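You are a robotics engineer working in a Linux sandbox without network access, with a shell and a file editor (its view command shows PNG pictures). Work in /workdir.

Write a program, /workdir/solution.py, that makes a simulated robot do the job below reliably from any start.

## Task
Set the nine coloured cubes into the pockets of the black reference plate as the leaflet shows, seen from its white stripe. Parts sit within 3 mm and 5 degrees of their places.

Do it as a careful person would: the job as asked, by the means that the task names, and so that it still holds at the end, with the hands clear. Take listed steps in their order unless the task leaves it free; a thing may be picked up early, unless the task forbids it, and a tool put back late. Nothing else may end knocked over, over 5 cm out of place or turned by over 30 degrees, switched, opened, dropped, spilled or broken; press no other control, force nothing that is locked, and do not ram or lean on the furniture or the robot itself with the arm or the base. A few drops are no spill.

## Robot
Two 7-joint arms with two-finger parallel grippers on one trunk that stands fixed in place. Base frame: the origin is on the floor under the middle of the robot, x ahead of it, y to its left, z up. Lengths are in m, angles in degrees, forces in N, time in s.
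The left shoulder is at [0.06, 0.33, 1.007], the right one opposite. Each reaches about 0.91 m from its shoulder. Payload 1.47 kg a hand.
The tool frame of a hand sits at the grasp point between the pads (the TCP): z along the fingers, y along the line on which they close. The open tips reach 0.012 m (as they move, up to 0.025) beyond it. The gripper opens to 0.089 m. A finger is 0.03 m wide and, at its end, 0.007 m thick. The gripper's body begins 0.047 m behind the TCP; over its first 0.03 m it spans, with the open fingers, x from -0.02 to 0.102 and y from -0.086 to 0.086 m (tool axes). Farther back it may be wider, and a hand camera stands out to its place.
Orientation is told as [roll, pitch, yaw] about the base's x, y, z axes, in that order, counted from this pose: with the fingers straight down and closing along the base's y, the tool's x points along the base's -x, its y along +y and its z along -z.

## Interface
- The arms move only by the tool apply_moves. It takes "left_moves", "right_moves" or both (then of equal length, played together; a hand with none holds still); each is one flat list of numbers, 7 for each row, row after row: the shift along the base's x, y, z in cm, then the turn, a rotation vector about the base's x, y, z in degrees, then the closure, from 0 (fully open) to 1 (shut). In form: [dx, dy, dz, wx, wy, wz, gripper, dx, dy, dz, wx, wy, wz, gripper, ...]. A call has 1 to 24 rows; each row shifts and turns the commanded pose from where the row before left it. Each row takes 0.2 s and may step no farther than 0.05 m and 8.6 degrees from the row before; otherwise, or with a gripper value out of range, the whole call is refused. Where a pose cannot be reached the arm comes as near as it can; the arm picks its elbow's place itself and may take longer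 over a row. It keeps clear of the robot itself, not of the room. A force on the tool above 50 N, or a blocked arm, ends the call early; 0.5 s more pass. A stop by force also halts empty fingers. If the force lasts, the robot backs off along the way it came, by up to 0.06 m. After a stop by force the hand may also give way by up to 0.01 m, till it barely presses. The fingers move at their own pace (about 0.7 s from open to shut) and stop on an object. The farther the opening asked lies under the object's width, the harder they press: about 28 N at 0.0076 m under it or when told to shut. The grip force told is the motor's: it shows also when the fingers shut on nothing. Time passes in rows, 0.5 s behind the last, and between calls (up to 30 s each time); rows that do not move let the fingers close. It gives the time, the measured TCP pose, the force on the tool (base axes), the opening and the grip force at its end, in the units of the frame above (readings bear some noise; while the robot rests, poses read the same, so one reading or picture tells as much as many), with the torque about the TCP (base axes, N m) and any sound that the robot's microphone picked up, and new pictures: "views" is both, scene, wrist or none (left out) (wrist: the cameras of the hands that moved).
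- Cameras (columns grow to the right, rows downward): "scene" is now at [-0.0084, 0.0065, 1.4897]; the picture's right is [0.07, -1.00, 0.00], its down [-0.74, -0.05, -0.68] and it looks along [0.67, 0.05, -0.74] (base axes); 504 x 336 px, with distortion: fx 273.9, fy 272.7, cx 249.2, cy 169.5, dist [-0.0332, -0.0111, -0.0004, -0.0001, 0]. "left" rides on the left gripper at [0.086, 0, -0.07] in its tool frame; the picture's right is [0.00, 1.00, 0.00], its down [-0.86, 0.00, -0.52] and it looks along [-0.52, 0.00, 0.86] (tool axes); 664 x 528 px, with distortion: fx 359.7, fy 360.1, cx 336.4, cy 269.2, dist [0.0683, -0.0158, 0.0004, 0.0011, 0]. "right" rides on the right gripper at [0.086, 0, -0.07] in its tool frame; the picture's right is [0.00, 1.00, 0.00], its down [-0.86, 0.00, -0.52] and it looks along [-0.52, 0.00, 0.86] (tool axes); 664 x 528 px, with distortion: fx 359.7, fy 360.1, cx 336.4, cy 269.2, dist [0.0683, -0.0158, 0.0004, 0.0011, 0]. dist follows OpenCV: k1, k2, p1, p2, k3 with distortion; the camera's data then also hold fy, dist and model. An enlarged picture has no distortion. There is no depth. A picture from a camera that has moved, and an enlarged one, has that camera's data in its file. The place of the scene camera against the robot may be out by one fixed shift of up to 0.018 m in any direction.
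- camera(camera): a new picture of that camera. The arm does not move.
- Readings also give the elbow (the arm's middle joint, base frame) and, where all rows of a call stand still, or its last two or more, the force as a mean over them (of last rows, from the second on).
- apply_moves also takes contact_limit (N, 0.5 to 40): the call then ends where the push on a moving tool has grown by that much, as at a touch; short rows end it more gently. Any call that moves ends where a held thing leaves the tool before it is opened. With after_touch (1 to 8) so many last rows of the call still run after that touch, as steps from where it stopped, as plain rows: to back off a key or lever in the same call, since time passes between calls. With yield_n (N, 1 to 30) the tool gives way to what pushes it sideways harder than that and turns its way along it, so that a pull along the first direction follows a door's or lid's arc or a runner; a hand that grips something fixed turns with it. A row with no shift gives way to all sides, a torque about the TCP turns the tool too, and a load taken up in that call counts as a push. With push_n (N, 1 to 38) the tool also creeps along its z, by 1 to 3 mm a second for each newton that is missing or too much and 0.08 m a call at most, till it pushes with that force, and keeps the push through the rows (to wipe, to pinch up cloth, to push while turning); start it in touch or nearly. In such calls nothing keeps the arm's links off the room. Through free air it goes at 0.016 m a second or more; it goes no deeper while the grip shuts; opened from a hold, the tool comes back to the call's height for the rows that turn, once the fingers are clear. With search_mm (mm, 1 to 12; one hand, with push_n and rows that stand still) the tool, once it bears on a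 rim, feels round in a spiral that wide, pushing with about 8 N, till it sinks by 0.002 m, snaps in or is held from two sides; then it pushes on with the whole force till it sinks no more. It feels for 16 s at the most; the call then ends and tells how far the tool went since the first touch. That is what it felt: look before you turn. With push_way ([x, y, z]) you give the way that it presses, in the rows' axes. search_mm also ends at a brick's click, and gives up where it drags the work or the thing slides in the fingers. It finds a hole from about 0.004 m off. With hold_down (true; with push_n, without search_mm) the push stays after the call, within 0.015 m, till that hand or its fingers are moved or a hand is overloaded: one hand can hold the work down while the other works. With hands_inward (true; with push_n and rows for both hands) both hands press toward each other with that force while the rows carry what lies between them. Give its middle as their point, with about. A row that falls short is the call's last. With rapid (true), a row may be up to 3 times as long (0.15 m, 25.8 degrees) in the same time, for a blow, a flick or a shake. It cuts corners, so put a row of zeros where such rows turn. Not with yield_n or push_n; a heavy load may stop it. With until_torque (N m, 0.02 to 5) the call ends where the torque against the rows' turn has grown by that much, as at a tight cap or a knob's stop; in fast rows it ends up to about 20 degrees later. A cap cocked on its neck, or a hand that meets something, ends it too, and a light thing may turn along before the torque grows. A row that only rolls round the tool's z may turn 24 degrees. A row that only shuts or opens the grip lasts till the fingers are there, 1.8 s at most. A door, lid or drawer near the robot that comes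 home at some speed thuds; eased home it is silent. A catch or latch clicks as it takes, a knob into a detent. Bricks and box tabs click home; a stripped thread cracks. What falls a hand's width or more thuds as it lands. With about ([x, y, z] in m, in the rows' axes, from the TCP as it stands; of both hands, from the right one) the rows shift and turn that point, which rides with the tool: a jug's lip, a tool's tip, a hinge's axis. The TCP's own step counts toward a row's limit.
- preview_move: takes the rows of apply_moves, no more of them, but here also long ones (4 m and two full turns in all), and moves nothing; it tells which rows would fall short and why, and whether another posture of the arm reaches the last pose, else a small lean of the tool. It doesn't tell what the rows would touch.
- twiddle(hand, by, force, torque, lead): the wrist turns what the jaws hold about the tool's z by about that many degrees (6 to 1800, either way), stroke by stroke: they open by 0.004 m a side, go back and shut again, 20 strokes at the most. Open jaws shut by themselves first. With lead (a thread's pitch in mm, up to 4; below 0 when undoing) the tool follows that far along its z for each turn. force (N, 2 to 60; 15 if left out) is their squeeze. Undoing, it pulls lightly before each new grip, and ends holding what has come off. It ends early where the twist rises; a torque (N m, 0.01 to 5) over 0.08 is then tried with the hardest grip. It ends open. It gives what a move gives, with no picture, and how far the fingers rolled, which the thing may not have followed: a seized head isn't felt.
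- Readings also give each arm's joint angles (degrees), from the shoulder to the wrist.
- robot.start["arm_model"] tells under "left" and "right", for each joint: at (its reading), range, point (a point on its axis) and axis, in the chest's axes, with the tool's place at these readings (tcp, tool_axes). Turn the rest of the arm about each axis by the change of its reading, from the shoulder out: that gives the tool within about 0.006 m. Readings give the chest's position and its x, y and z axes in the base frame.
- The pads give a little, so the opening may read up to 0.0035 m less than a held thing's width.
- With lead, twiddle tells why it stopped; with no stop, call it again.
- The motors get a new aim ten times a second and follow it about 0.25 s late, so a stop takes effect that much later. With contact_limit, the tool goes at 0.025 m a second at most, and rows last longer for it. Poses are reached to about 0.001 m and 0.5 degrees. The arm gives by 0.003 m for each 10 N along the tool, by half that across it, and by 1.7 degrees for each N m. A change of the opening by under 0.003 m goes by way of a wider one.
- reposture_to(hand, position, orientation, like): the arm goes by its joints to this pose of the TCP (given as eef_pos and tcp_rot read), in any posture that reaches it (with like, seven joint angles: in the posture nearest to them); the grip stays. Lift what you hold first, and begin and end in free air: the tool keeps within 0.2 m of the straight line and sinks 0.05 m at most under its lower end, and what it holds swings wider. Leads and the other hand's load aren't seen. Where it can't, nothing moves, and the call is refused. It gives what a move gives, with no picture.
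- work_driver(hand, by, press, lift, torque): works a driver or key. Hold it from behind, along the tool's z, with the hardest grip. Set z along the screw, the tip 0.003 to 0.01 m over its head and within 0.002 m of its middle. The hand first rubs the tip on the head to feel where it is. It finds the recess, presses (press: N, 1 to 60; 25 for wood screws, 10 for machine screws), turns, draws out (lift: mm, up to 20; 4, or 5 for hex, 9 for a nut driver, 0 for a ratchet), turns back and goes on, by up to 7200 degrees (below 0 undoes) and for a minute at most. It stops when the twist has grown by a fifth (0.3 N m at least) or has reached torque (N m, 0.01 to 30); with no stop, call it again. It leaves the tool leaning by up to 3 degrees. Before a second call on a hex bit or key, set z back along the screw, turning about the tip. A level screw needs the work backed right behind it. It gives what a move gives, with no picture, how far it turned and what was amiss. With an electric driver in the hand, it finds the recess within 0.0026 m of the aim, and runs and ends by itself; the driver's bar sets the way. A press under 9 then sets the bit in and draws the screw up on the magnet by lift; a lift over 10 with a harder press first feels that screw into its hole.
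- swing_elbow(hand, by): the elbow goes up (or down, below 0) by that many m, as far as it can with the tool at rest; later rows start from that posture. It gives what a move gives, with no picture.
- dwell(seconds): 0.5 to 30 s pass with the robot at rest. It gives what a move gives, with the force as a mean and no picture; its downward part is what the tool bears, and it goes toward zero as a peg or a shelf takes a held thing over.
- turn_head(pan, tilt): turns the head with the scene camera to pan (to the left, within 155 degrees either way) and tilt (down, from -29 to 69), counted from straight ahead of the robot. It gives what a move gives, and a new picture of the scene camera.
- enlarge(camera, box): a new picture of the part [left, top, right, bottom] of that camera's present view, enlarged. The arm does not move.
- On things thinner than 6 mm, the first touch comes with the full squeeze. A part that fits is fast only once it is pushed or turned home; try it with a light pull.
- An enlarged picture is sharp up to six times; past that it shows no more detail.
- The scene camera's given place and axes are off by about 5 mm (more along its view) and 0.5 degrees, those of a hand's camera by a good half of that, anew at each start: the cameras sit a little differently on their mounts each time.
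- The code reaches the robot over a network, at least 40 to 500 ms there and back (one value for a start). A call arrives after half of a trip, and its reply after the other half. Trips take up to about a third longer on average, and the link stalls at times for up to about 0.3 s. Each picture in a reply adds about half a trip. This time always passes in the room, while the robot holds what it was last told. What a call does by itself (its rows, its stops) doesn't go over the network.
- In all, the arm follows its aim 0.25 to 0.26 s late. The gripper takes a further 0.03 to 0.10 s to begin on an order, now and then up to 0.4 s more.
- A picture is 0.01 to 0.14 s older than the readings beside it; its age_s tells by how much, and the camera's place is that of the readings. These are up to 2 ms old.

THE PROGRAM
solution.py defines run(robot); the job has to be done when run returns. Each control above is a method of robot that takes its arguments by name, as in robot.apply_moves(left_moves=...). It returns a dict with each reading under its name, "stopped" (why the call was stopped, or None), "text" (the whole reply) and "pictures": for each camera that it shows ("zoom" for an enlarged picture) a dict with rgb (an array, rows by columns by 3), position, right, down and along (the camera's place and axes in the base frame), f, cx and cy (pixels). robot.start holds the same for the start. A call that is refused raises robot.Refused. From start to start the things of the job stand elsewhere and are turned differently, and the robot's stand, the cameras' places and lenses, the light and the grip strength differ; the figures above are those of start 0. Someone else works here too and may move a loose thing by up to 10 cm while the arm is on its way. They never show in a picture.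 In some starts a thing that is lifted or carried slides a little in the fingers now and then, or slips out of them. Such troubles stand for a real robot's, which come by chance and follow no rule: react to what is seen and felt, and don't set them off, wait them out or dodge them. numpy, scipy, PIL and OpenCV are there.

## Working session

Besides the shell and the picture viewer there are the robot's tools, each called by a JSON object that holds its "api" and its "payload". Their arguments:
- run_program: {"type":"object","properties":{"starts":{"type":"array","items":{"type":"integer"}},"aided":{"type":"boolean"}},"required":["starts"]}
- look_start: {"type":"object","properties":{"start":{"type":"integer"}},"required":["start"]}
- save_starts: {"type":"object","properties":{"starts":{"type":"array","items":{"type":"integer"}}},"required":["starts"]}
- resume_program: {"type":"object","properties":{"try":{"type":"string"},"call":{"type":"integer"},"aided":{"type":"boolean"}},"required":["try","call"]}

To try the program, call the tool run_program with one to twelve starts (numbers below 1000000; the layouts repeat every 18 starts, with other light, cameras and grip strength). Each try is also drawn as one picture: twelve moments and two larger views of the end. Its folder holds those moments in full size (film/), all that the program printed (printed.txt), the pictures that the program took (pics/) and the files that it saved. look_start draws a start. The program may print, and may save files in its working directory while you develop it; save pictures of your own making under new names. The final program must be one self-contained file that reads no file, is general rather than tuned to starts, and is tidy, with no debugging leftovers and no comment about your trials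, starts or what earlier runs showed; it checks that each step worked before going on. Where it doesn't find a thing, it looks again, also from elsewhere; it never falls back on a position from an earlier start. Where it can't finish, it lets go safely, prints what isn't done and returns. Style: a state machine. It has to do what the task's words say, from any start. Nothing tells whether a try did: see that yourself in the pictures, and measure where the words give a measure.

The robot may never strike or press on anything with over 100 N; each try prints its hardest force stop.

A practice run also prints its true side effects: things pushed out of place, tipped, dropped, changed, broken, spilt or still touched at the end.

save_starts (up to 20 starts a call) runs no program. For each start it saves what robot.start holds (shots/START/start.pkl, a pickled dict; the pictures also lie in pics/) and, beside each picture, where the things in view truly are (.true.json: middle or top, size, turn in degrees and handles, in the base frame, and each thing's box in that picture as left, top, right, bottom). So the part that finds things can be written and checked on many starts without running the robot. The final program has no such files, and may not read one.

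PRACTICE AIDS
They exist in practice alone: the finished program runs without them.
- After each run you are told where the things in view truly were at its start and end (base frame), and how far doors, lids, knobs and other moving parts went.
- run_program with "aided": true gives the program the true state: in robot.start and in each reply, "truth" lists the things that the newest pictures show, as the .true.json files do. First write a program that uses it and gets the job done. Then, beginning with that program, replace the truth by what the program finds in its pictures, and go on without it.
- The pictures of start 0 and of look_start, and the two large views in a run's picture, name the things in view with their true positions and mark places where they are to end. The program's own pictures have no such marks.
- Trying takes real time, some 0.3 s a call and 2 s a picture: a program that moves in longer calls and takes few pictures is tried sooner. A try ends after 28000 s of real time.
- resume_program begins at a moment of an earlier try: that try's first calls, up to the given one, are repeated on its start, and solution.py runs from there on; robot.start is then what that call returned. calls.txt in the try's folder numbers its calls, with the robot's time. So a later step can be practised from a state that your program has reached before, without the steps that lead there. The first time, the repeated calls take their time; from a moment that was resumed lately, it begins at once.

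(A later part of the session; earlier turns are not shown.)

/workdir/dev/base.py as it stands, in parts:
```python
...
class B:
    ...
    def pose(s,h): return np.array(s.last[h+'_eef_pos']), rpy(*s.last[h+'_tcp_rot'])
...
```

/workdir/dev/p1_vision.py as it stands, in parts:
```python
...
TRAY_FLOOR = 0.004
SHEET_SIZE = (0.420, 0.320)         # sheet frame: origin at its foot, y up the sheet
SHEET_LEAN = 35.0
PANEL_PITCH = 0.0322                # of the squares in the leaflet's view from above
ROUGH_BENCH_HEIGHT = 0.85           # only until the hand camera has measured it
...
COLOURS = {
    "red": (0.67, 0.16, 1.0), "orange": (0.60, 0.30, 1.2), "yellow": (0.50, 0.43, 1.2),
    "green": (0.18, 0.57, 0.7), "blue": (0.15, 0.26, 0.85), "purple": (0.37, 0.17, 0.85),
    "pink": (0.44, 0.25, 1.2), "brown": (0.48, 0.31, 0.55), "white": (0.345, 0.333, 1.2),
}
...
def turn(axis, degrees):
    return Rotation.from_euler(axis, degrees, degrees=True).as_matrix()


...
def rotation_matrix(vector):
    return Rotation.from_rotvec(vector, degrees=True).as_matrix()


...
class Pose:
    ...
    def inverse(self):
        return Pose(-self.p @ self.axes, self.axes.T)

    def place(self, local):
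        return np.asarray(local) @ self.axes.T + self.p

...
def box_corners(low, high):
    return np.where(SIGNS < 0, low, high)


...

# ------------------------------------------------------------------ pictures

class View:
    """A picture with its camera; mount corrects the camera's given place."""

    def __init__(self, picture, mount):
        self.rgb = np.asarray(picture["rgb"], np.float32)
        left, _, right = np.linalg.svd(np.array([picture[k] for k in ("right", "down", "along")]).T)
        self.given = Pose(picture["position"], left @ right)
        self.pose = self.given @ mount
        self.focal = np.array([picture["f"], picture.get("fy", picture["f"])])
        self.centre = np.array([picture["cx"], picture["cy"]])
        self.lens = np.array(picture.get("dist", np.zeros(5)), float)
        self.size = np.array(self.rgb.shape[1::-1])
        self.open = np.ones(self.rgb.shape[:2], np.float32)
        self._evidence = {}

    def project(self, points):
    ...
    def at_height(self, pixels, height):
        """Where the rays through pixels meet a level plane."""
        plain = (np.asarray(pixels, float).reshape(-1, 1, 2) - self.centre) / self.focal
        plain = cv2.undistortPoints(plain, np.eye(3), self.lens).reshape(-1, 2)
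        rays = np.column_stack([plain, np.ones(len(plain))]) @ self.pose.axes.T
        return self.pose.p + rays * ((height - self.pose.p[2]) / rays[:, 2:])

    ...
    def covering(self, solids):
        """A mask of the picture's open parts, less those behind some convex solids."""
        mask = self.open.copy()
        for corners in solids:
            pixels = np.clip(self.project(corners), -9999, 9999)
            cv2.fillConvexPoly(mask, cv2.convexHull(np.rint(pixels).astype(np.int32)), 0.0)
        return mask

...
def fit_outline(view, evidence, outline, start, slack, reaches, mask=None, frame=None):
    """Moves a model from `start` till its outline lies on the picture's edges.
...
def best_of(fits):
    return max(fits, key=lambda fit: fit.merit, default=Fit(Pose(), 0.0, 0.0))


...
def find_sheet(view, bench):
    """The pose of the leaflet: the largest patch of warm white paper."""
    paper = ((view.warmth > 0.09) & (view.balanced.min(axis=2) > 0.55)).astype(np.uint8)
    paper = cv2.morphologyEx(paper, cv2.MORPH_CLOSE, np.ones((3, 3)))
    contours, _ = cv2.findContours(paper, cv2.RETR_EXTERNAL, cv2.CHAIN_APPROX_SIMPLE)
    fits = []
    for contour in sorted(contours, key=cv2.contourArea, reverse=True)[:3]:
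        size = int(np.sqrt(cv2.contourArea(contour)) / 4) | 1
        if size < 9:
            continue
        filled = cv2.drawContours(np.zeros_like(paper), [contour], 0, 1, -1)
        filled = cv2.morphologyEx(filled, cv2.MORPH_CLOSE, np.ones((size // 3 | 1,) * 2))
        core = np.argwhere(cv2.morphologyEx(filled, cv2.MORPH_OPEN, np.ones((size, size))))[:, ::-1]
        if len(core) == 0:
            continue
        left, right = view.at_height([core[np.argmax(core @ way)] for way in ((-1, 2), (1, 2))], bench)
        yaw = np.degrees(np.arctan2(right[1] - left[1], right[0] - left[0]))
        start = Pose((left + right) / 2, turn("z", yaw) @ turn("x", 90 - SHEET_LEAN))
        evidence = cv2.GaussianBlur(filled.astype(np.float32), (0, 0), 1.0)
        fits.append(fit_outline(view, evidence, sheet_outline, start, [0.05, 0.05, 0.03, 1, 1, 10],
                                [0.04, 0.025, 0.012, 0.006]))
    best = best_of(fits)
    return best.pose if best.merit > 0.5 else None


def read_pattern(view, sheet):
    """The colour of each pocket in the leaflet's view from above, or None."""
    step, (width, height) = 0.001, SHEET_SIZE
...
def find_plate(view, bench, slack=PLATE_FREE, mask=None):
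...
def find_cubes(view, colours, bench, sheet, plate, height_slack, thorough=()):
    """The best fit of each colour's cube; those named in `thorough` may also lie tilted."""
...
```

View /workdir/dev/t.png

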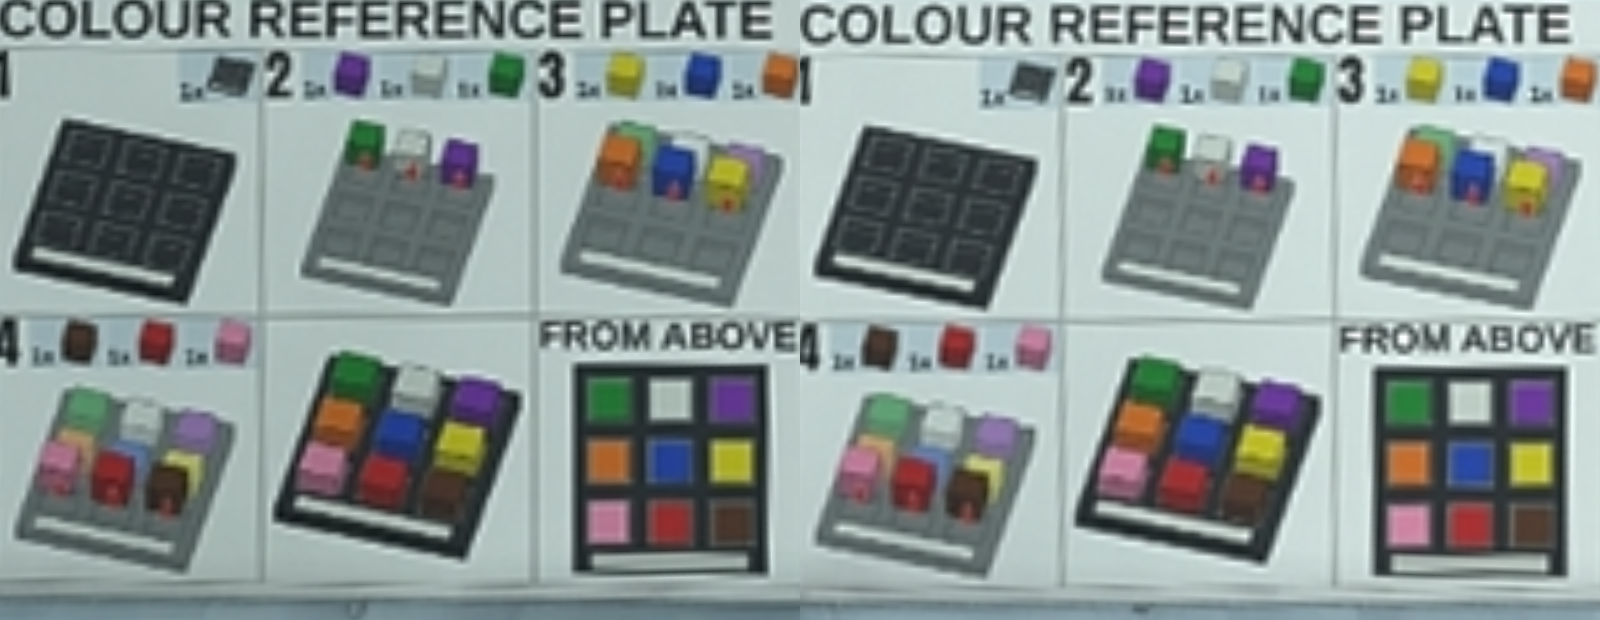

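```bash
cd /workdir; sed -i 's/^SHEET_SIZE = (0.420, 0.320)/SHEET_SIZE = (0.422, 0.303)/; s/^SHEET_LEAN = 35.0/SHEET_LEAN = 30.0/; s/^PANEL_PITCH = 0.0322/PANEL_PITCH = 0.0303/' dev/p1_vision.py
cat > dev/t1.py <<'E'
import sys,pickle,time; sys.path.insert(0,'dev')
from p1_vision import *
np.set_printoptions(precision=1,suppress=True,linewidth=200)
pages=[]
for s in range(1,10):
    log=pickle.load(open(f'runs/006_start{s}/log.pkl','rb')); T=log[0]['truth']
    for k in (0,1):
        v=View(list(log[k]['pictures'].values())[0],Pose()); t=time.time()
        sh=find_sheet(v,.85)
        pat=sh and read_pattern(v,sh)
        print(s,k,'sheet',None if sh is None else (sh.p*1000,round(sh.yaw,1),round(90-sh.tilt,1)),round(time.time()-t,1), pat and ' '.join(c[:2] for c in pat.values()))
E
python dev/t1.py
```

```text
1 0 sheet (array([670.8, 150.4, 836.7]), np.float64(-92.5), np.float64(29.6)) 0.1 gr wh pu or bl ye pi re br
1 1 sheet (array([669.7, 149.7, 835.1]), np.float64(-92.3), np.float64(29.7)) 0.0 gr wh pu or bl ye pi re br
2 0 sheet (array([720. ,   0.1, 858. ]), np.float64(-87.2), np.float64(30.4)) 0.0 None
2 1 sheet (array([720.8,  -0.6, 855.4]), np.float64(-87.1), np.float64(29.9)) 0.0 gr wh pu or bl ye pi re br
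3 0 sheet (array([710.3,  59. , 859.5]), np.float64(-87.8), np.float64(29.6)) 0.0 gr wh pu or bl ye pi re br
3 1 sheet (array([711.3,  57.9, 857.1]), np.float64(-87.5), np.float64(29.5)) 0.0 gr wh pu or bl ye pi re br
4 0 sheet (array([596. , 134.7, 853.1]), np.float64(-87.8), np.float64(30.0)) 0.0 gr wh pu or bl ye pi re br
4 1 sheet (array([596.1, 134.2, 851.2]), np.float64(-87.5), np.float64(29.9)) 0.0 gr wh pu or bl ye pi re br
5 0 sheet (array([824.4, -72.7, 850.4]), np.float64(-89.8), np.float64(29.4)) 0.0 gr wh pu or bl ye pi re br
5 1 sheet None 0.0 None
6 0 sheet (array([767.7,  37.1, 861.5]), np.float64(-90.7), np.float64(29.6)) 0.0 None
6 1 sheet (array([767.5,  35.2, 859. ]), np.float64(-90.2), np.float64(29.6)) 0.0 gr wh pu or bl ye pi re br
7 0 sheet (array([775.7, -67.4, 838.3]), np.float64(-91.9), np.float64(29.9)) 0.0 gr wh pu or bl ye pi re br
7 1 sheet (array([763.8, -64.6, 849.9]), np.float64(-92.3), np.float64(30.5)) 0.0 gr wh pu or bl ye pi re br
8 0 sheet (array([816.2,  -3.4, 866.1]), np.float64(-89.3), np.float64(30.2)) 0.0 None
8 1 sheet (array([816.8,  -5.2, 864.2]), np.float64(-89.2), np.float64(29.9)) 0.0 gr wh pu or bl ye pi re br
9 0 sheet (array([663.9,  48.8, 849.2]), np.float64(-91.9), np.float64(29.8)) 0.0 gr wh pu or bl ye pi re br
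9 1 sheet (array([664.7,  47.8, 846.1]), np.float64(-91.6), np.float64(29.7)) 0.0 gr wh pu or bl ye pi re br
```

```bash
cd /workdir; python - <<'E'
import re
s=open('dev/p1_vision.py').read()
old=s[s.index("        left, right = view.at_height([core"):s.index("    best = best_of(fits)\n    return best.pose if best.merit > 0.5")]
new='''        evidence = cv2.GaussianBlur(filled.astype(np.float32), (0, 0), 1.0)
        for down, up_sheet in ((2, 0.0), (-2, SHEET_SIZE[1])):
            corners = [core[np.argmax(core @ (side, down))] for side in (-1, 1)]
            left, right = view.at_height(corners, bench + up_sheet * np.cos(np.radians(SHEET_LEAN)))
            yaw = np.degrees(np.arctan2(right[1] - left[1], right[0] - left[0]))
            edge = Pose((left + right) / 2, turn("z", yaw) @ turn("x", 90 - SHEET_LEAN))
            fits.append(fit_outline(view, evidence, sheet_outline, edge @ Pose([0, -up_sheet, 0]),
                                    [0.05, 0.05, 0.03, 1, 1, 10], [0.04, 0.025, 0.012, 0.006]))
'''
s=s.replace(old,new)
open('dev/p1_vision.py','w').write(s)
E
python dev/t1.py
```

```text
1 0 sheet (array([670.8, 150.4, 836.7]), np.float64(-92.5), np.float64(29.6)) 0.1 gr wh pu or bl ye pi re br
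1 1 sheet (array([669.7, 149.7, 835.1]), np.float64(-92.3), np.float64(29.7)) 0.1 gr wh pu or bl ye pi re br
2 0 sheet (array([720. ,   0.1, 858. ]), np.float64(-87.2), np.float64(30.4)) 0.1 None
2 1 sheet (array([720.8,  -0.6, 855.4]), np.float64(-87.1), np.float64(29.9)) 0.1 gr wh pu or bl ye pi re br
3 0 sheet (array([710.3,  59. , 859.5]), np.float64(-87.8), np.float64(29.6)) 0.1 gr wh pu or bl ye pi re br
3 1 sheet (array([711.3,  57.9, 857.1]), np.float64(-87.5), np.float64(29.5)) 0.1 gr wh pu or bl ye pi re br
4 0 sheet (array([596. , 134.7, 853.2]), np.float64(-87.8), np.float64(30.0)) 0.1 gr wh pu or bl ye pi re br
4 1 sheet (array([596.2, 134.1, 851. ]), np.float64(-87.5), np.float64(29.9)) 0.1 gr wh pu or bl ye pi re br
5 0 sheet (array([824.4, -72.7, 850.4]), np.float64(-89.8), np.float64(29.4)) 0.1 gr wh pu or bl ye pi re br
5 1 sheet (array([824.5, -72.9, 849. ]), np.float64(-90.6), np.float64(29.8)) 0.1 gr wh pu or bl ye pi re br
6 0 sheet (array([767.7,  37.1, 861.5]), np.float64(-90.7), np.float64(29.6)) 0.1 None
6 1 sheet (array([767.5,  35.2, 859. ]), np.float64(-90.2), np.float64(29.6)) 0.1 gr wh pu or bl ye pi re br
7 0 sheet (array([775.7, -67.4, 838.3]), np.float64(-91.9), np.float64(29.9)) 0.1 gr wh pu or bl ye pi re br
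7 1 sheet (array([763.8, -64.6, 849.9]), np.float64(-92.3), np.float64(30.5)) 0.1 gr wh pu or bl ye pi re br
8 0 sheet (array([816.2,  -3.4, 866.1]), np.float64(-89.3), np.float64(30.2)) 0.1 None
8 1 sheet (array([816.8,  -5.1, 864.2]), np.float64(-89.2), np.float64(29.9)) 0.1 gr wh pu or bl ye pi re br
9 0 sheet (array([663.9,  48.8, 849.2]), np.float64(-91.9), np.float64(29.8)) 0.1 gr wh pu or bl ye pi re br
9 1 sheet (array([664.7,  47.8, 846.1]), np.float64(-91.6), np.float64(29.7)) 0.1 gr wh pu or bl ye pi re br
```

```bash
cd /workdir; python - <<'E'
import pickle,numpy as np
log=pickle.load(open('runs/005_start0/log.pkl','rb'))
for i,d in enumerate(log):
    print(i,list(d['pictures']),d.get('left_eef_pos'),d.get('left_tcp_rot'),d.get('left_width'))
E
ls runs/005_start0/pics/*left.png | head -50 | tr '\n' ' '
```

```text
0 ['left'] [0.471, 0.0876, 0.9507] [0.1, -0.3, 16.9] 0.0487
1 ['left'] [0.4708, 0.0867, 0.9106] [0.1, -0.3, 16.9] 0.0487
2 ['left'] [0.4711, 0.0868, 0.8908] [0.1, -0.3, 16.9] 0.0301
3 ['left'] [0.4724, 0.0862, 0.9514] [0.1, -0.3, 16.9] 0.0301
4 ['left'] [0.5371, 0.2713, 0.9489] [-0.1, -0.1, -8.0] 0.0301
5 ['left'] [0.5372, 0.2722, 0.9132] [-0.1, -0.2, -8.0] 0.0301
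6 ['zoom'] None None None
7 ['left'] [0.5372, 0.2714, 0.8987] [-0.1, -0.2, -8.0] 0.0301
8 ['left'] [0.5362, 0.2712, 0.9484] [-0.1, -0.2, -8.0] 0.0367
9 ['left'] [0.6287, 0.0469, 0.9579] [0.2, -10.1, 12.0] 0.0479
10 ['left'] [0.6285, 0.0466, 0.9171] [0.2, -10.1, 12.0] 0.0479
11 ['left'] [0.6283, 0.0469, 0.896] [0.2, -10.1, 12.0] 0.0301
12 ['left'] [0.629, 0.0462, 0.9576] [0.2, -10.1, 12.0] 0.0301
13 ['left'] [0.5396, 0.3183, 0.9507] [0.4, -10.1, -8.2] 0.0301
14 ['left'] [0.5392, 0.3183, 0.9158] [0.3, -10.1, -8.2] 0.0301
15 ['zoom'] None None None
16 ['left'] [0.5398, 0.318, 0.9101] [0.3, -10.1, -8.2] 0.0301
17 ['left'] [0.5389, 0.3183, 0.9002] [0.1, -10.1, -8.1] 0.0301
18 ['left'] [0.5389, 0.3185, 0.9496] [0.2, -10.1, -8.1] 0.0366
19 ['left'] [0.595, -0.0312, 0.9529] [-0.1, 0.1, -18.1] 0.048
20 ['left'] [0.5936, -0.0309, 0.9121] [-0.1, 0.1, -18.1] 0.048
21 ['left'] [0.594, -0.0312, 0.8933] [-0.1, 0.1, -18.1] 0.03
22 ['left'] [0.5946, -0.0303, 0.9534] [-0.1, 0.1, -18.1] 0.03
23 ['left'] [0.5927, 0.3116, 0.9467] [0.0, 0.3, -8.1] 0.03
24 ['left'] [0.5929, 0.3114, 0.911] [0.0, 0.2, -8.1] 0.03
25 ['zoom'] None None None
26 ['left'] [0.5939, 0.311, 0.9084] [0.0, 0.2, -8.1] 0.03
27 ['left'] [0.5897, 0.3098, 0.8973] [0.4, 0.4, -8.0] 0.03
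28 ['left'] [0.5901, 0.3111, 0.947] [0.3, 0.3, -8.0] 0.0366
29 ['left'] [0.5869, -0.1024, 0.9552] [-0.2, 0.0, -4.9] 0.0481
30 ['left'] [0.5866, -0.1032, 0.9134] [-0.1, 0.1, -4.9] 0.0481
31 ['left'] [0.5868, -0.1036, 0.8949] [-0.2, 0.0, -4.9] 0.0299
32 ['left'] [0.5857, -0.1027, 0.955] [-0.2, 0.0, -4.9] 0.0299
33 ['left'] [0.6348, 0.3088, 0.9482] [0.0, -0.2, -8.1] 0.0299
34 ['left'] [0.636, 0.3075, 0.912] [0.0, -0.2, -8.1] 0.0299
35 ['zoom'] None None None
36 ['left'] [0.6376, 0.3071, 0.9098] [0.0, -0.2, -8.1] 0.0299
37 ['left'] [0.6378, 0.3047, 0.8988] [-0.4, -0.1, -8.1] 0.0299
38 ['left'] [0.6388, 0.3037, 0.9494] [-0.4, -0.1, -8.1] 0.0366
39 ['left'] [0.6335, -0.1041, 0.956] [0.2, -9.8, 2.0] 0.0479
40 ['left'] [0.6344, -0.1039, 0.9158] [0.3, -9.8, 1.9] 0.0479
41 ['left'] [0.6343, -0.1036, 0.8959] [0.2, -9.8, 1.9] 0.03
42 ['left'] [0.633, -0.1024, 0.9556] [0.0, -10.0, 1.9] 0.03
43 ['left'] [0.5735, 0.2196, 0.9508] [-0.1, -10.2, -8.0] 0.03
44 ['left'] [0.5725, 0.2195, 0.9147] [-0.1, -10.0, -8.1] 0.03
45 ['zoom'] None None None
46 ['left'] [0.5731, 0.219, 0.9001] [-0.1, -10.0, -8.1] 0.03
47 ['left'] [0.5728, 0.2202, 0.9503] [-0.1, -10.0, -8.1] 0.0369
48 ['scene', 'left'] [0.583, 0.2691, 0.9883] [-0.3, 0.0, -0.1] 0.0884
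runs/005_start0/pics/000_left.png runs/005_start0/pics/004_left.png runs/005_start0/pics/005_left.png runs/005_start0/pics/008_left.png runs/005_start0/pics/009_left.png runs/005_start0/pics/010_left.png runs/005_start0/pics/012_left.png runs/005_start0/pics/014_left.png runs/005_start0/pics/017_left.png runs/005_start0/pics/018_left.png runs/005_start0/pics/019_left.png runs/005_start0/pics/022_left.png runs/005_start0/pics/023_left.png runs/005_start0/pics/024_left.png runs/005_start0/pics/026_left.png runs/005_start0/pics/028_left.png runs/005_start0/pics/029_left.png runs/005_start0/pics/032_left.png runs/005_start0/pics/033_left.png runs/005_start0/pics/035_left.png runs/005_start0/pics/037_left.png runs/005_start0/pics/038_left.png runs/005_start0/pics/040_left.png runs/005_start0/pics/041_left.png runs/005_start0/pics/043_left.png runs/005_start0/pics/045_left.png runs/005_start0/pics/048_left.png runs/005_start0/pics/049_left.png runs/005_start0/pics/051_left.png runs/005_start0/pics/053_left.png runs/005_start0/pics/054_left.png runs/005_start0/pics/056_left.png runs/005_start0/pics/057_left.png runs/005_start0/pics/060_left.png runs/005_start0/pics/061_left.png runs/005_start0/pics/064_left.png runs/005_start0/pics/065_left.png runs/005_start0/pics/067_left.png runs/005_start0/pics/069_left.png runs/005_start0/pics/070_left.png runs/005_start0/pics/072_left.png runs/005_start0/pics/073_left.png runs/005_start0/pics/075_left.png runs/005_start0/pics/078_left.png runs/005_start0/pics/079_left.png 
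```

```bash
cd /workdir; cat > dev/t3.py <<'E'
import sys,pickle,time; sys.path.insert(0,'dev')
from p1_vision import *
log=pickle.load(open('runs/005_start0/log.pkl','rb'))
mount=Pose(np.array([-0.3,0.3,-8.4])/1000,rotation_matrix([0.23,-0.45,-0.18]))
def tool(d,h='left'): return Pose(d[h+'_eef_pos'],Rotation.from_euler('xyz',d[h+'_tcp_rot'],degrees=True).as_matrix()@np.diag([-1.,1,-1]))
def tip(w): return 0.025-3.2*max(0,w-0.026)**2
def fingers(w):
    out=[]
    for s in (-1,1):
        t=tip(w)
        out.append(box_corners([-.011,s*w/2,t-.038],[.011,s*(w/2+.008),t]))
        out.append(np.vstack([box_corners([-.011,s*w/2,t-.038],[.011,s*(w/2+.012),t-.02]),box_corners([-.018,s*w/2,-.06],[.018,s*(w/2+.042),-.04])]))
    return out
ims=[]
for i in (0,5,43,48):
    d=log[i]; v=View(d['pictures']['left'],mount); T=tool(d); im=cv2.resize(np.array(d['pictures']['left']['rgb'])[:,:,::-1],None,fx=1.4,fy=1.4)
    for f in fingers(d['left_width']):
        px=(v.project(T.place(f))+.5)*1.4-.5
        cv2.polylines(im,[cv2.convexHull(np.rint(px).astype(np.int32))],True,(0,255,255),1)
    ims.append(im)
cv2.imwrite('dev/t.png',np.vstack([np.hstack(ims[:2]),np.hstack(ims[2:])]))
E
python dev/t3.py
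```

```text
(no output)
```

View /workdir/dev/t.png

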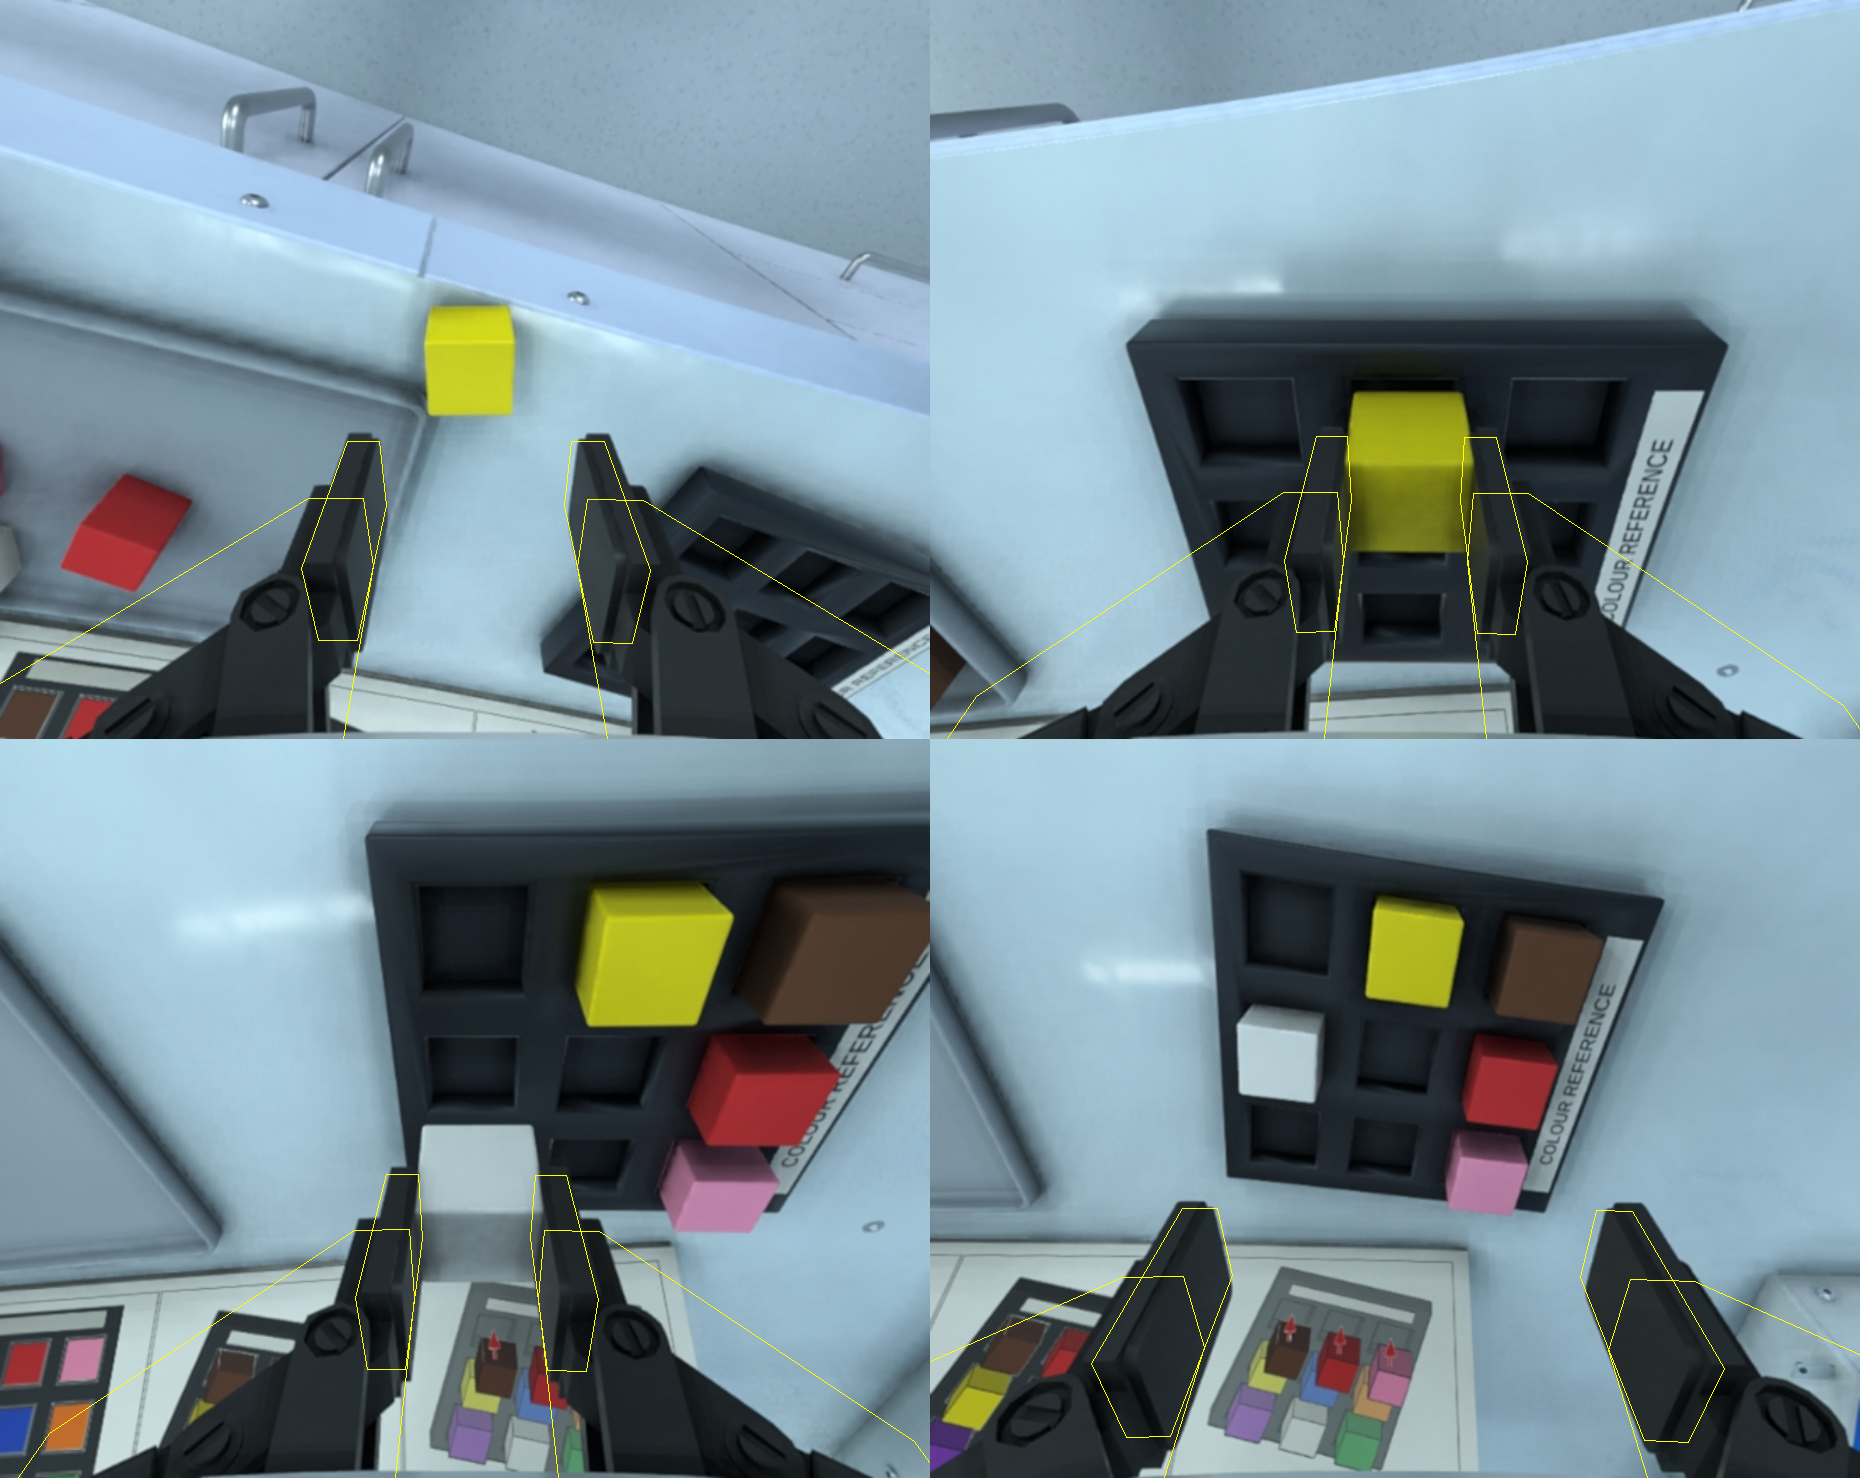

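```bash
cd /workdir
python - <<'E'
s=open('dev/p1_vision.py').read()
s=s.replace('''class View:
    """A picture with its camera; mount corrects the camera's given place."""

    def __init__(self, picture, mount):''','''class View:
    """A picture with its camera; correction moves the camera from its given place to its true one."""

    def __init__(self, picture, correction):''')
s=s.replace('''        self.given = Pose(picture["position"], left @ right)
        self.pose = self.given @ mount
''','''        self.pose = correction @ Pose(picture["position"], left @ right)
''')
open('dev/p1_vision.py','w').write(s)
E
cat > dev/common.py <<'E'
import sys,pickle,time; sys.path.insert(0,'dev')
from p1_vision import *
np.set_printoptions(precision=1,suppress=True,linewidth=200)
def tool(d,h): return Pose(d[h+'_eef_pos'],Rotation.from_euler('xyz',d[h+'_tcp_rot'],degrees=True).as_matrix()@np.diag([-1.,1,-1]))
def truth(d):
    out={}
    for t in d['truth']:
        n=t['name']
        if n=='reference plate': out['plate']=Pose(np.array(t['centre'])+[0,0,.0095],turn('z',t['yaw']))
        elif n.endswith('cube') or n.split()[0] in COLOURS: out[n.split()[0]]=Pose(t['centre'],turn('z',t['yaw']))
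    return out
E
python - <<'E'
import pickle
log=pickle.load(open('runs/006_start4/log.pkl','rb'))
for i,d in enumerate(log):
    h=list(d['pictures'])[0]
    print(i,h,d.get(h+'_eef_pos'),d.get(h+'_tcp_rot'),d.get(h+'_width'))
print(log[4]['truth'][:3])
E
```

```text
0 scene None None None
1 zoom None None None
2 zoom None None None
3 zoom None None None
4 left [0.4289, 0.3283, 1.0197] [0.0, -5.1, 9.9] 0.0887
5 left [0.4465, 0.3262, 0.9495] [0.1, -10.0, 35.0] 0.0887
6 left [0.4672, 0.16, 0.9548] [-0.2, -10.0, -4.2] 0.044
7 left [0.3613, 0.0271, 0.9555] [0.0, -10.0, -11.0] 0.0443
8 left [0.362, 0.0483, 1.081] [-0.1, -0.3, 0.2] 0.0001
9 right [0.5167, -0.1985, 0.9566] [-0.3, -9.9, 10.6] 0.0448
10 right [0.5132, -0.0424, 0.9557] [0.1, -9.9, -1.2] 0.0448
11 right [0.527, 0.0163, 0.9573] [-0.2, -9.9, 25.2] 0.0448
12 right [0.3594, -0.1543, 1.0784] [0.3, 0.2, 0.4] 0.0
[{'name': 'reference plate', 'centre': [0.479, 0.325, 0.859], 'size': [0.149, 0.161, 0.019], 'yaw': -33.0, 'tilt': 0, 'foot_top_z': [0.85, 0.869]}, {'name': 'reference cube', 'centre': [0.484, 0.016, 0.869], 'size': [0.03, 0.03, 0.03], 'yaw': -98.0, 'tilt': 0, 'foot_top_z': [0.854, 0.884]}, {'name': 'reference cube', 'centre': [0.474, -0.153, 0.865], 'size': [0.03, 0.03, 0.03], 'yaw': -67.0, 'tilt': 0, 'foot_top_z': [0.85, 0.88]}]
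```

```bash
cd /workdir; python - <<'E'
s=open('dev/p1_vision.py').read()
s=s.replace('''# ------------------------------------------------------------------ pictures
''','''def fingertip(width):
    """How far the fingers reach beyond the TCP at an opening."""
    return 0.025 - 3.2 * max(0.0, width - 0.026) ** 2


def finger_solids(width):
    """Convex solids in the tool frame that enclose the fingers and their links."""
    tip, inner = fingertip(width), width / 2
    pad = box_corners([-0.012, inner - 0.001, tip - 0.038], [0.012, inner + 0.009, tip + 0.002])
    joint = box_corners([-0.014, inner, tip - 0.050], [0.014, inner + 0.021, tip - 0.036])
    shank = box_corners([-0.012, inner, tip - 0.020], [0.012, inner + 0.013, tip - 0.015])
    knuckle = box_corners([-0.019, inner - 0.004, -0.065], [0.019, inner + 0.044, -0.050])
    solids = [pad, np.vstack([shank, joint]), np.vstack([joint, knuckle])]
    return solids + [solid * (1, -1, 1) for solid in solids]


# ------------------------------------------------------------------ pictures
''')
open('dev/p1_vision.py','w').write(s)
E
cat >> dev/common.py <<'E'
def truth(d):
    T=d['truth']
    pl=[Pose(np.array(t['centre'])+[0,0,.0095],turn('z',t['yaw'])) for t in T if t['name']=='reference plate']
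    return (pl[0] if pl else None),[Pose(t['centre'],turn('z',t['yaw'])) for t in T if t['name']=='reference cube']
def handview(d,h,mount=Pose()):
    T=tool(d,h); v=View(d['pictures'][h],T@mount@T.inverse())
    v.open=v.covering(T.place(s) for s in finger_solids(d[h+'_width'])); v.open[-12:]=0
    return v
E
cat > dev/t4.py <<'E'
from common import *
res={}
for s in range(1,10):
    log=pickle.load(open(f'runs/006_start{s}/log.pkl','rb'))
    sheet=find_sheet(View(log[1]['pictures']['zoom'],Pose()),.85)
    for k in range(4,len(log)):
        d=log[k]; h=list(d['pictures'])[0]; v=handview(d,h); tp,tc=truth(d); t=time.time()
        pl=find_plate(v,.85); t1=time.time()
        f=find_cubes(v,COLOURS,.85,sheet,pl,0.02); t2=time.time()
        out=[]
        if pl is not None and tp is not None: out.append('PL%s'%((pl.p-tp.p)*1000)); res.setdefault((s,h),[]).append((k,tool(d,h),pl,tp,'plate',v.pose.p))
        for c,x in f.items():
            if x.merit<.4: continue
            n=min(tc,key=lambda q:np.linalg.norm(q.p-x.pose.p)) if tc else Pose(); e=np.linalg.norm(n.p-x.pose.p)
            out.append('%s %.2f/%.1f %s'%(c[:2],x.support,x.seen,'%.0f'%(e*1000) if e<.02 else 'XX'))
            if e<.02 and x.merit>.8: res.setdefault((s,h),[]).append((k,tool(d,h),x.pose,n,c,v.pose.p))
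        print(s,k,h[0],'%.1f %.1f'%(t1-t,t2-t1),' | '.join(out))
pickle.dump(res,open('dev/obs.pkl','wb'))
E
PYTHONPATH=dev python dev/t4.py 2>&1 | head -90
```

```text
Traceback (most recent call last):
  File "/workdir/dev/t4.py", line 1, in <module>
    from common import *
  File "/workdir/dev/common.py", line 2, in <module>
    from p1_vision import *
  File "/workdir/dev/p1_vision.py", line 14, in <module>
    import cv2
ModuleNotFoundError: No module named 'cv2'
```

```bash
cd /workdir; python dev/t4.py 2>&1 | head -90
```

```text
1 4 l 0.3 0.4 PL[-0.2 -2.5  1.4] | ye 1.00/1.0 4 | br 0.84/0.4 10 | wh 0.71/0.7 4
1 5 l 0.3 0.3 PL[ 0.5 -2.6  2.2]
1 6 l 0.3 0.3 ye 1.00/1.0 3 | pu 0.90/0.7 4 | br 0.89/1.0 4 | wh 0.83/0.6 4
1 7 l 0.3 0.3 ye 1.00/1.0 2 | pu 1.00/1.0 3 | br 0.96/1.0 4 | wh 0.91/1.0 3
1 8 l 0.3 0.5 re 1.00/1.0 3 | or 1.00/1.0 3 | ye 0.85/1.0 3 | gr 0.96/1.0 3 | bl 0.93/1.0 4 | pi 0.91/1.0 5 | br 0.88/0.8 4 | wh 0.78/1.0 1
1 9 r 0.3 0.4 re 0.79/0.4 XX | gr 1.00/0.8 2 | bl 1.00/1.0 2 | pi 0.98/1.0 1
1 10 r 0.3 0.5 re 0.92/0.5 1 | gr 1.00/1.0 2 | bl 0.83/1.0 2 | pi 0.67/1.0 2 | wh 0.42/0.7 XX
1 11 r 0.3 0.4 ye 1.00/1.0 3 | pu 0.98/1.0 2 | br 0.87/1.0 2 | wh 0.59/0.6 1
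1 12 r 0.3 0.5 re 1.00/1.0 5 | or 1.00/1.0 2 | ye 1.00/0.5 14 | gr 1.00/0.3 3 | bl 1.00/0.9 5 | pu 0.94/1.0 3 | pi 0.82/0.9 2 | br 0.94/1.0 2 | wh 0.94/0.3 12
2 4 l 0.3 0.4 PL[ 1.4 -1.3 -5.4] | re 1.00/1.0 5 | gr 0.78/1.0 6 | pu 1.00/0.4 9 | wh 0.50/1.0 XX
2 5 l 0.3 0.4 PL[ 2.8 -0.4 -4.7] | wh 0.75/0.4 XX
2 6 l 0.3 0.4 re 0.96/1.0 5 | or 0.79/1.0 5 | ye 0.89/0.7 5 | gr 0.93/1.0 5 | pi 0.87/0.7 3 | wh 0.62/0.5 XX
2 7 l 0.3 0.4 re 0.97/0.5 4 | or 0.78/1.0 4 | ye 1.00/1.0 4 | gr 0.81/1.0 4 | bl 0.89/0.4 7 | pu 1.00/1.0 4
2 8 l 0.3 0.5 PL[ 2.3 -1.1 -6.8] | re 1.00/1.0 6 | or 0.91/1.0 7 | ye 0.87/1.0 7 | gr 0.92/1.0 6 | bl 1.00/1.0 9 | pu 0.87/1.0 6 | pi 0.89/1.0 6 | wh 0.41/1.0 XX
2 9 r 0.3 0.4 bl 1.00/1.0 0 | br 0.80/1.0 10
2 10 r 0.3 0.4 or 1.00/0.6 1 | bl 1.00/1.0 1 | br 0.76/1.0 2 | wh 0.55/0.6 XX
2 11 r 0.3 0.4 re 1.00/1.0 1 | or 1.00/0.6 1 | ye 1.00/0.4 1 | bl 0.83/1.0 2 | pu 0.82/0.7 3 | pi 0.96/1.0 1 | wh 0.61/0.6 3
2 12 r 0.3 0.5 re 1.00/1.0 2 | ye 1.00/1.0 2 | gr 0.91/1.0 3 | bl 1.00/0.8 5 | pu 0.94/1.0 1 | pi 0.93/1.0 4 | br 1.00/1.0 4 | wh 0.74/1.0 7
3 4 l 0.3 0.5 PL[ 5.5 -1.1 -2.4] | re 0.96/1.0 6 | ye 1.00/0.4 6 | pu 1.00/0.4 6 | wh 0.50/1.0 XX
3 5 l 0.3 0.4 PL[ 5.3  1.4 -1.8] | wh 0.53/0.6 XX
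3 6 l 0.3 0.5 re 0.98/1.0 6 | or 1.00/0.3 5 | ye 1.00/0.4 5 | bl 1.00/0.8 5 | pu 0.80/1.0 5 | pi 0.73/0.5 15 | wh 0.57/0.6 XX
3 7 l 0.3 0.5 re 0.82/0.7 7 | or 0.72/1.0 6 | ye 0.96/1.0 5 | bl 1.00/1.0 6 | pu 0.91/1.0 6 | pi 0.80/1.0 6 | br 0.74/1.0 6 | wh 0.88/0.6 6
3 8 l 0.3 0.5 PL[ 7.5  1.1 -6. ] | re 0.87/1.0 8 | or 0.74/1.0 7 | ye 1.00/1.0 7 | gr 1.00/1.0 9 | bl 0.96/1.0 6 | pu 0.78/1.0 6 | pi 0.89/1.0 6 | br 1.00/1.0 6 | wh 0.69/1.0 7
3 9 r 0.3 0.4 gr 0.96/1.0 8 | bl 0.96/0.4 8 | pi 0.76/0.5 8 | br 0.87/1.0 8
3 10 r 0.3 0.5 gr 1.00/1.0 8 | bl 1.00/1.0 8 | pi 0.74/1.0 8 | br 0.89/1.0 8 | wh 0.47/0.6 XX
3 11 r 0.3 0.5 re 0.74/1.0 10 | or 0.85/1.0 8 | ye 1.00/0.5 8 | gr 1.00/0.3 7 | bl 1.00/1.0 8 | pu 0.87/1.0 9 | pi 0.83/1.0 8 | br 0.91/1.0 8 | wh 0.54/0.5 XX
3 12 r 0.3 0.4 re 0.83/1.0 12 | or 0.83/1.0 11 | ye 0.96/1.0 13 | gr 1.00/0.9 11 | bl 1.00/1.0 10 | pu 0.91/1.0 10 | pi 0.95/0.4 XX | br 1.00/1.0 10 | wh 0.93/1.0 11
4 4 l 0.3 0.4 PL[ 0.2  0.1 -0.3] | br 0.89/1.0 2
4 5 l 0.3 0.4 PL[-0.2 -0.2  0.9]
4 6 l 0.3 0.5 or 0.98/1.0 1 | ye 1.00/1.0 1 | gr 0.98/0.9 1 | bl 0.95/0.4 2 | pi 0.64/0.5 XX | br 0.85/1.0 1
4 7 l 0.3 0.5 re 1.00/1.0 2 | ye 1.00/0.7 2 | gr 0.83/1.0 2 | bl 0.81/1.0 2 | pu 0.62/0.4 XX | pi 0.90/0.7 1 | br 1.00/1.0 3 | wh 0.77/0.8 1
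4 8 l 0.3 0.5 re 1.00/1.0 1 | or 0.86/0.3 6 | ye 1.00/1.0 1 | gr 1.00/0.8 0 | bl 0.80/1.0 1 | pu 1.00/1.0 2 | pi 0.80/1.0 1 | br 1.00/1.0 1 | wh 0.78/1.0 7
4 9 r 0.3 0.3 pu 1.00/1.0 4 | pi 1.00/0.7 4 | wh 1.00/1.0 4
4 10 r 0.3 0.3 or 0.81/1.0 4 | gr 1.00/1.0 4 | bl 1.00/0.4 3 | pu 1.00/0.6 5 | pi 0.89/1.0 4 | wh 0.89/0.8 5
4 11 r 0.3 0.4 or 0.81/1.0 4 | ye 0.92/0.7 3 | gr 0.83/1.0 4 | bl 1.00/0.4 5 | pi 0.96/1.0 4 | br 0.82/0.6 4
4 12 r 0.3 0.5 re 1.00/1.0 5 | or 0.80/1.0 5 | ye 0.96/1.0 5 | gr 0.89/1.0 4 | bl 0.94/1.0 4 | pu 1.00/0.6 6 | pi 1.00/1.0 5 | br 0.63/0.4 XX | wh 0.61/0.8 12
5 4 l 0.3 0.3 PL[ 0.6  0.9 -0.2] | pu 1.00/0.5 1 | wh 0.70/1.0 7
5 5 l 0.3 0.4 PL[-0.1  0.7  0.9] | wh 0.67/0.5 2
5 6 l 0.3 0.4 or 1.00/0.5 1 | gr 1.00/1.0 2 | pu 1.00/1.0 2 | wh 0.74/1.0 2
5 7 l 0.3 0.5 re 0.88/0.8 2 | or 1.00/1.0 2 | ye 1.00/0.3 10 | gr 1.00/1.0 1 | pu 1.00/1.0 3 | wh 0.51/0.7 4
5 8 l 0.3 0.5 PL[ 2.5  1.7 -0.7] | re 1.00/1.0 4 | or 0.98/1.0 1 | ye 1.00/0.6 1 | gr 1.00/1.0 3 | pu 1.00/1.0 2 | wh 0.54/0.9 2
5 9 r 0.3 0.4 bl 0.96/1.0 3 | pi 1.00/1.0 3
5 10 r 0.3 0.4 ye 0.98/1.0 3 | gr 1.00/0.9 3 | bl 1.00/1.0 5 | pi 0.96/1.0 3 | br 1.00/1.0 4 | wh 0.44/0.8 XX
5 11 r 0.3 0.5 re 1.00/0.5 4 | or 1.00/1.0 3 | ye 0.83/0.7 3 | gr 1.00/1.0 4 | bl 1.00/0.4 2 | pi 0.85/0.8 3 | br 0.58/0.4 XX | wh 0.72/1.0 4
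5 12 r 0.3 0.3 re 1.00/1.0 5 | or 1.00/1.0 4 | ye 0.87/1.0 4 | gr 1.00/1.0 4 | bl 1.00/1.0 6 | pu 1.00/1.0 3 | pi 0.98/1.0 3 | br 1.00/1.0 5 | wh 0.91/1.0 4
6 4 l 0.3 0.4 PL[-1.6  1.4  4.8] | re 1.00/0.6 6 | pu 0.96/0.9 6
6 5 l 0.3 0.3 PL[-2.1  0.5  4.6]
6 6 l 0.3 0.4 re 0.76/1.0 7 | or 1.00/0.9 6 | ye 0.97/0.7 6 | pu 0.89/1.0 6 | br 0.94/1.0 6
6 7 l 0.3 0.5 re 0.67/0.4 19 | or 0.89/0.8 4 | gr 1.00/1.0 6 | bl 0.94/1.0 6 | pu 0.88/0.5 XX | pi 0.85/0.9 8 | br 0.96/1.0 6 | wh 0.52/1.0 XX
6 8 l 0.3 0.5 PL[0.3 4.3 3. ] | re 0.87/1.0 6 | or 1.00/1.0 5 | ye 0.96/1.0 6 | gr 0.98/1.0 5 | bl 0.81/1.0 5 | pu 0.93/0.7 7 | pi 0.93/0.8 8 | br 1.00/1.0 6 | wh 0.71/0.5 XX
6 9 r 0.3 0.3 pi 1.00/1.0 5 | wh 1.00/1.0 4
6 10 r 0.3 0.5 re 0.86/0.5 5 | or 0.93/0.8 4 | ye 1.00/1.0 4 | pu 0.93/0.7 4 | pi 0.98/1.0 5 | br 1.00/1.0 4 | wh 0.64/0.9 5
6 11 r 0.3 0.5 re 0.96/1.0 5 | or 1.00/1.0 4 | ye 1.00/1.0 4 | pu 1.00/1.0 4 | pi 0.89/0.4 12 | br 1.00/1.0 4 | wh 0.41/1.0 XX
6 12 r 0.3 0.5 re 0.87/1.0 5 | or 1.00/0.3 10 | ye 0.66/0.5 5 | gr 1.00/1.0 5 | bl 1.00/1.0 5 | pu 0.87/1.0 4 | pi 0.93/1.0 5 | br 1.00/1.0 4 | wh 0.69/1.0 6
7 4 l 0.3 0.4 PL[-0.2 -5.3  0.6] | or 0.69/0.3 XX | bl 1.00/1.0 7 | pu 1.00/0.4 8 | wh 0.54/1.0 XX
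7 5 l 0.3 0.4 PL[ 1.3 -4.4  1.7]
7 6 l 0.3 0.4 or 0.63/1.0 17 | gr 1.00/0.5 8 | bl 1.00/1.0 6
7 7 l 0.3 0.4 or 0.94/1.0 6 | ye 0.71/0.3 7 | pu 1.00/1.0 5 | pi 0.91/0.8 8 | br 0.74/1.0 6
7 8 l 0.3 0.4 PL[-0.3 -5.   0.3] | re 0.83/1.0 9 | or 1.00/1.0 9 | ye 1.00/1.0 9 | gr 1.00/1.0 9 | bl 0.93/0.8 7 | pu 1.00/1.0 7 | br 0.78/1.0 8
7 9 r 0.3 0.4 re 0.83/1.0 7 | pi 0.91/0.6 5 | wh 0.78/1.0 7
7 10 r 0.3 0.4 re 1.00/1.0 6 | or 1.00/0.6 6 | gr 1.00/1.0 6 | pi 0.91/1.0 4 | wh 0.88/0.5 3
7 11 r 0.3 0.5 re 1.00/0.6 6 | or 1.00/0.6 7 | ye 1.00/1.0 6 | gr 0.87/0.6 5 | bl 1.00/0.6 7 | pu 1.00/0.5 8 | pi 0.93/0.8 3 | br 1.00/1.0 6 | wh 0.49/0.6 XX
7 12 r 0.3 0.5 re 0.98/1.0 10 | or 1.00/0.3 3 | ye 1.00/1.0 7 | gr 1.00/0.4 6 | bl 1.00/1.0 10 | pu 1.00/1.0 7 | pi 0.94/1.0 3 | br 0.96/1.0 7 | wh 0.63/1.0 13
8 4 l 0.3 0.4 PL[-2.   0.4  3.8] | ye 1.00/1.0 4 | wh 0.46/1.0 XX
8 5 l 0.3 0.4 PL[-2.  -0.9  4.1] | wh 0.54/0.7 XX
8 6 l 0.3 0.5 re 1.00/0.9 5 | ye 0.93/1.0 4 | gr 1.00/0.3 7 | bl 0.76/0.6 4 | pi 0.86/0.8 7 | br 1.00/1.0 4 | wh 0.80/0.3 XX
8 7 l 0.3 0.4 PL[-2.1  3.   4.8] | re 0.98/0.8 4 | or 0.81/0.4 18 | ye 1.00/1.0 5 | gr 0.95/0.8 4 | pi 0.88/0.6 7 | br 0.98/1.0 5 | wh 0.50/1.0 XX
8 8 l 0.3 0.5 PL[0.2 2.  3.1] | re 1.00/1.0 3 | or 0.84/0.5 5 | ye 0.93/1.0 2 | gr 1.00/1.0 3 | pu 0.93/1.0 3 | pi 0.81/1.0 8 | br 0.96/1.0 3 | wh 0.56/0.6 XX
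8 9 r 0.3 0.4 re 0.81/1.0 5 | or 0.96/1.0 6 | bl 1.00/1.0 5
8 10 r 0.3 0.5 re 0.93/1.0 5 | or 0.69/0.6 6 | gr 1.00/0.4 5 | bl 0.81/0.9 5 | pu 0.81/0.4 5 | pi 0.93/1.0 5 | wh 0.61/1.0 8
8 11 r 0.3 0.5 re 0.86/0.7 6 | or 0.68/0.4 8 | gr 0.91/0.6 5 | bl 0.74/1.0 5 | pi 0.91/1.0 5 | br 1.00/1.0 5 | wh 0.70/1.0 4
8 12 r 0.3 0.5 re 0.87/1.0 7 | or 0.83/1.0 8 | ye 1.00/1.0 9 | gr 0.92/0.7 10 | bl 0.94/1.0 7 | pi 0.89/1.0 6 | br 1.00/1.0 5 | wh 0.52/1.0 19
9 4 l 0.3 0.4 PL[-0.8 -2.3 -3.4] | gr 1.00/1.0 5 | br 0.96/1.0 5 | wh 0.50/1.0 XX
9 5 l 0.3 0.4 PL[ 0.3 -1.9 -3.3] | wh 0.61/0.7 XX
9 6 l 0.3 0.5 re 1.00/0.5 3 | gr 0.80/1.0 4 | bl 1.00/0.5 3 | pu 0.70/0.8 4 | pi 0.96/1.0 4 | br 0.89/1.0 4
9 7 l 0.3 0.5 re 0.70/0.9 3 | ye 1.00/0.8 4 | gr 0.80/1.0 4 | bl 0.98/1.0 3 | pu 0.92/0.2 10 | pi 0.94/1.0 4 | br 0.97/0.6 4
9 8 l 0.3 0.5 PL[ 0.7  0.5 -7. ] | re 1.00/1.0 5 | ye 0.98/1.0 8 | gr 0.58/0.4 6 | bl 0.98/1.0 4 | pu 0.98/1.0 4 | pi 0.94/1.0 6 | br 1.00/1.0 7
9 9 r 0.3 0.5 re 0.76/1.0 5 | or 0.93/1.0 3 | ye 1.00/1.0 4 | bl 0.96/0.9 3 | pu 0.63/0.5 8 | wh 0.69/1.0 5
9 10 r 0.3 0.4 ye 0.72/1.0 3 | pu 1.00/0.4 3 | wh 0.78/1.0 3
9 11 r 0.3 0.4 re 0.78/1.0 3 | ye 1.00/0.8 2 | bl 1.00/1.0 3 | pu 1.00/1.0 3 | pi 1.00/0.9 3
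9 12 r 0.3 0.5 re 0.90/0.7 6 | or 1.00/1.0 4 | ye 1.00/1.0 9 | gr 0.80/1.0 7 | bl 1.00/0.7 4 | pi 1.00/1.0 6 | br 0.98/1.0 6 | wh 0.61/0.5 XX
```

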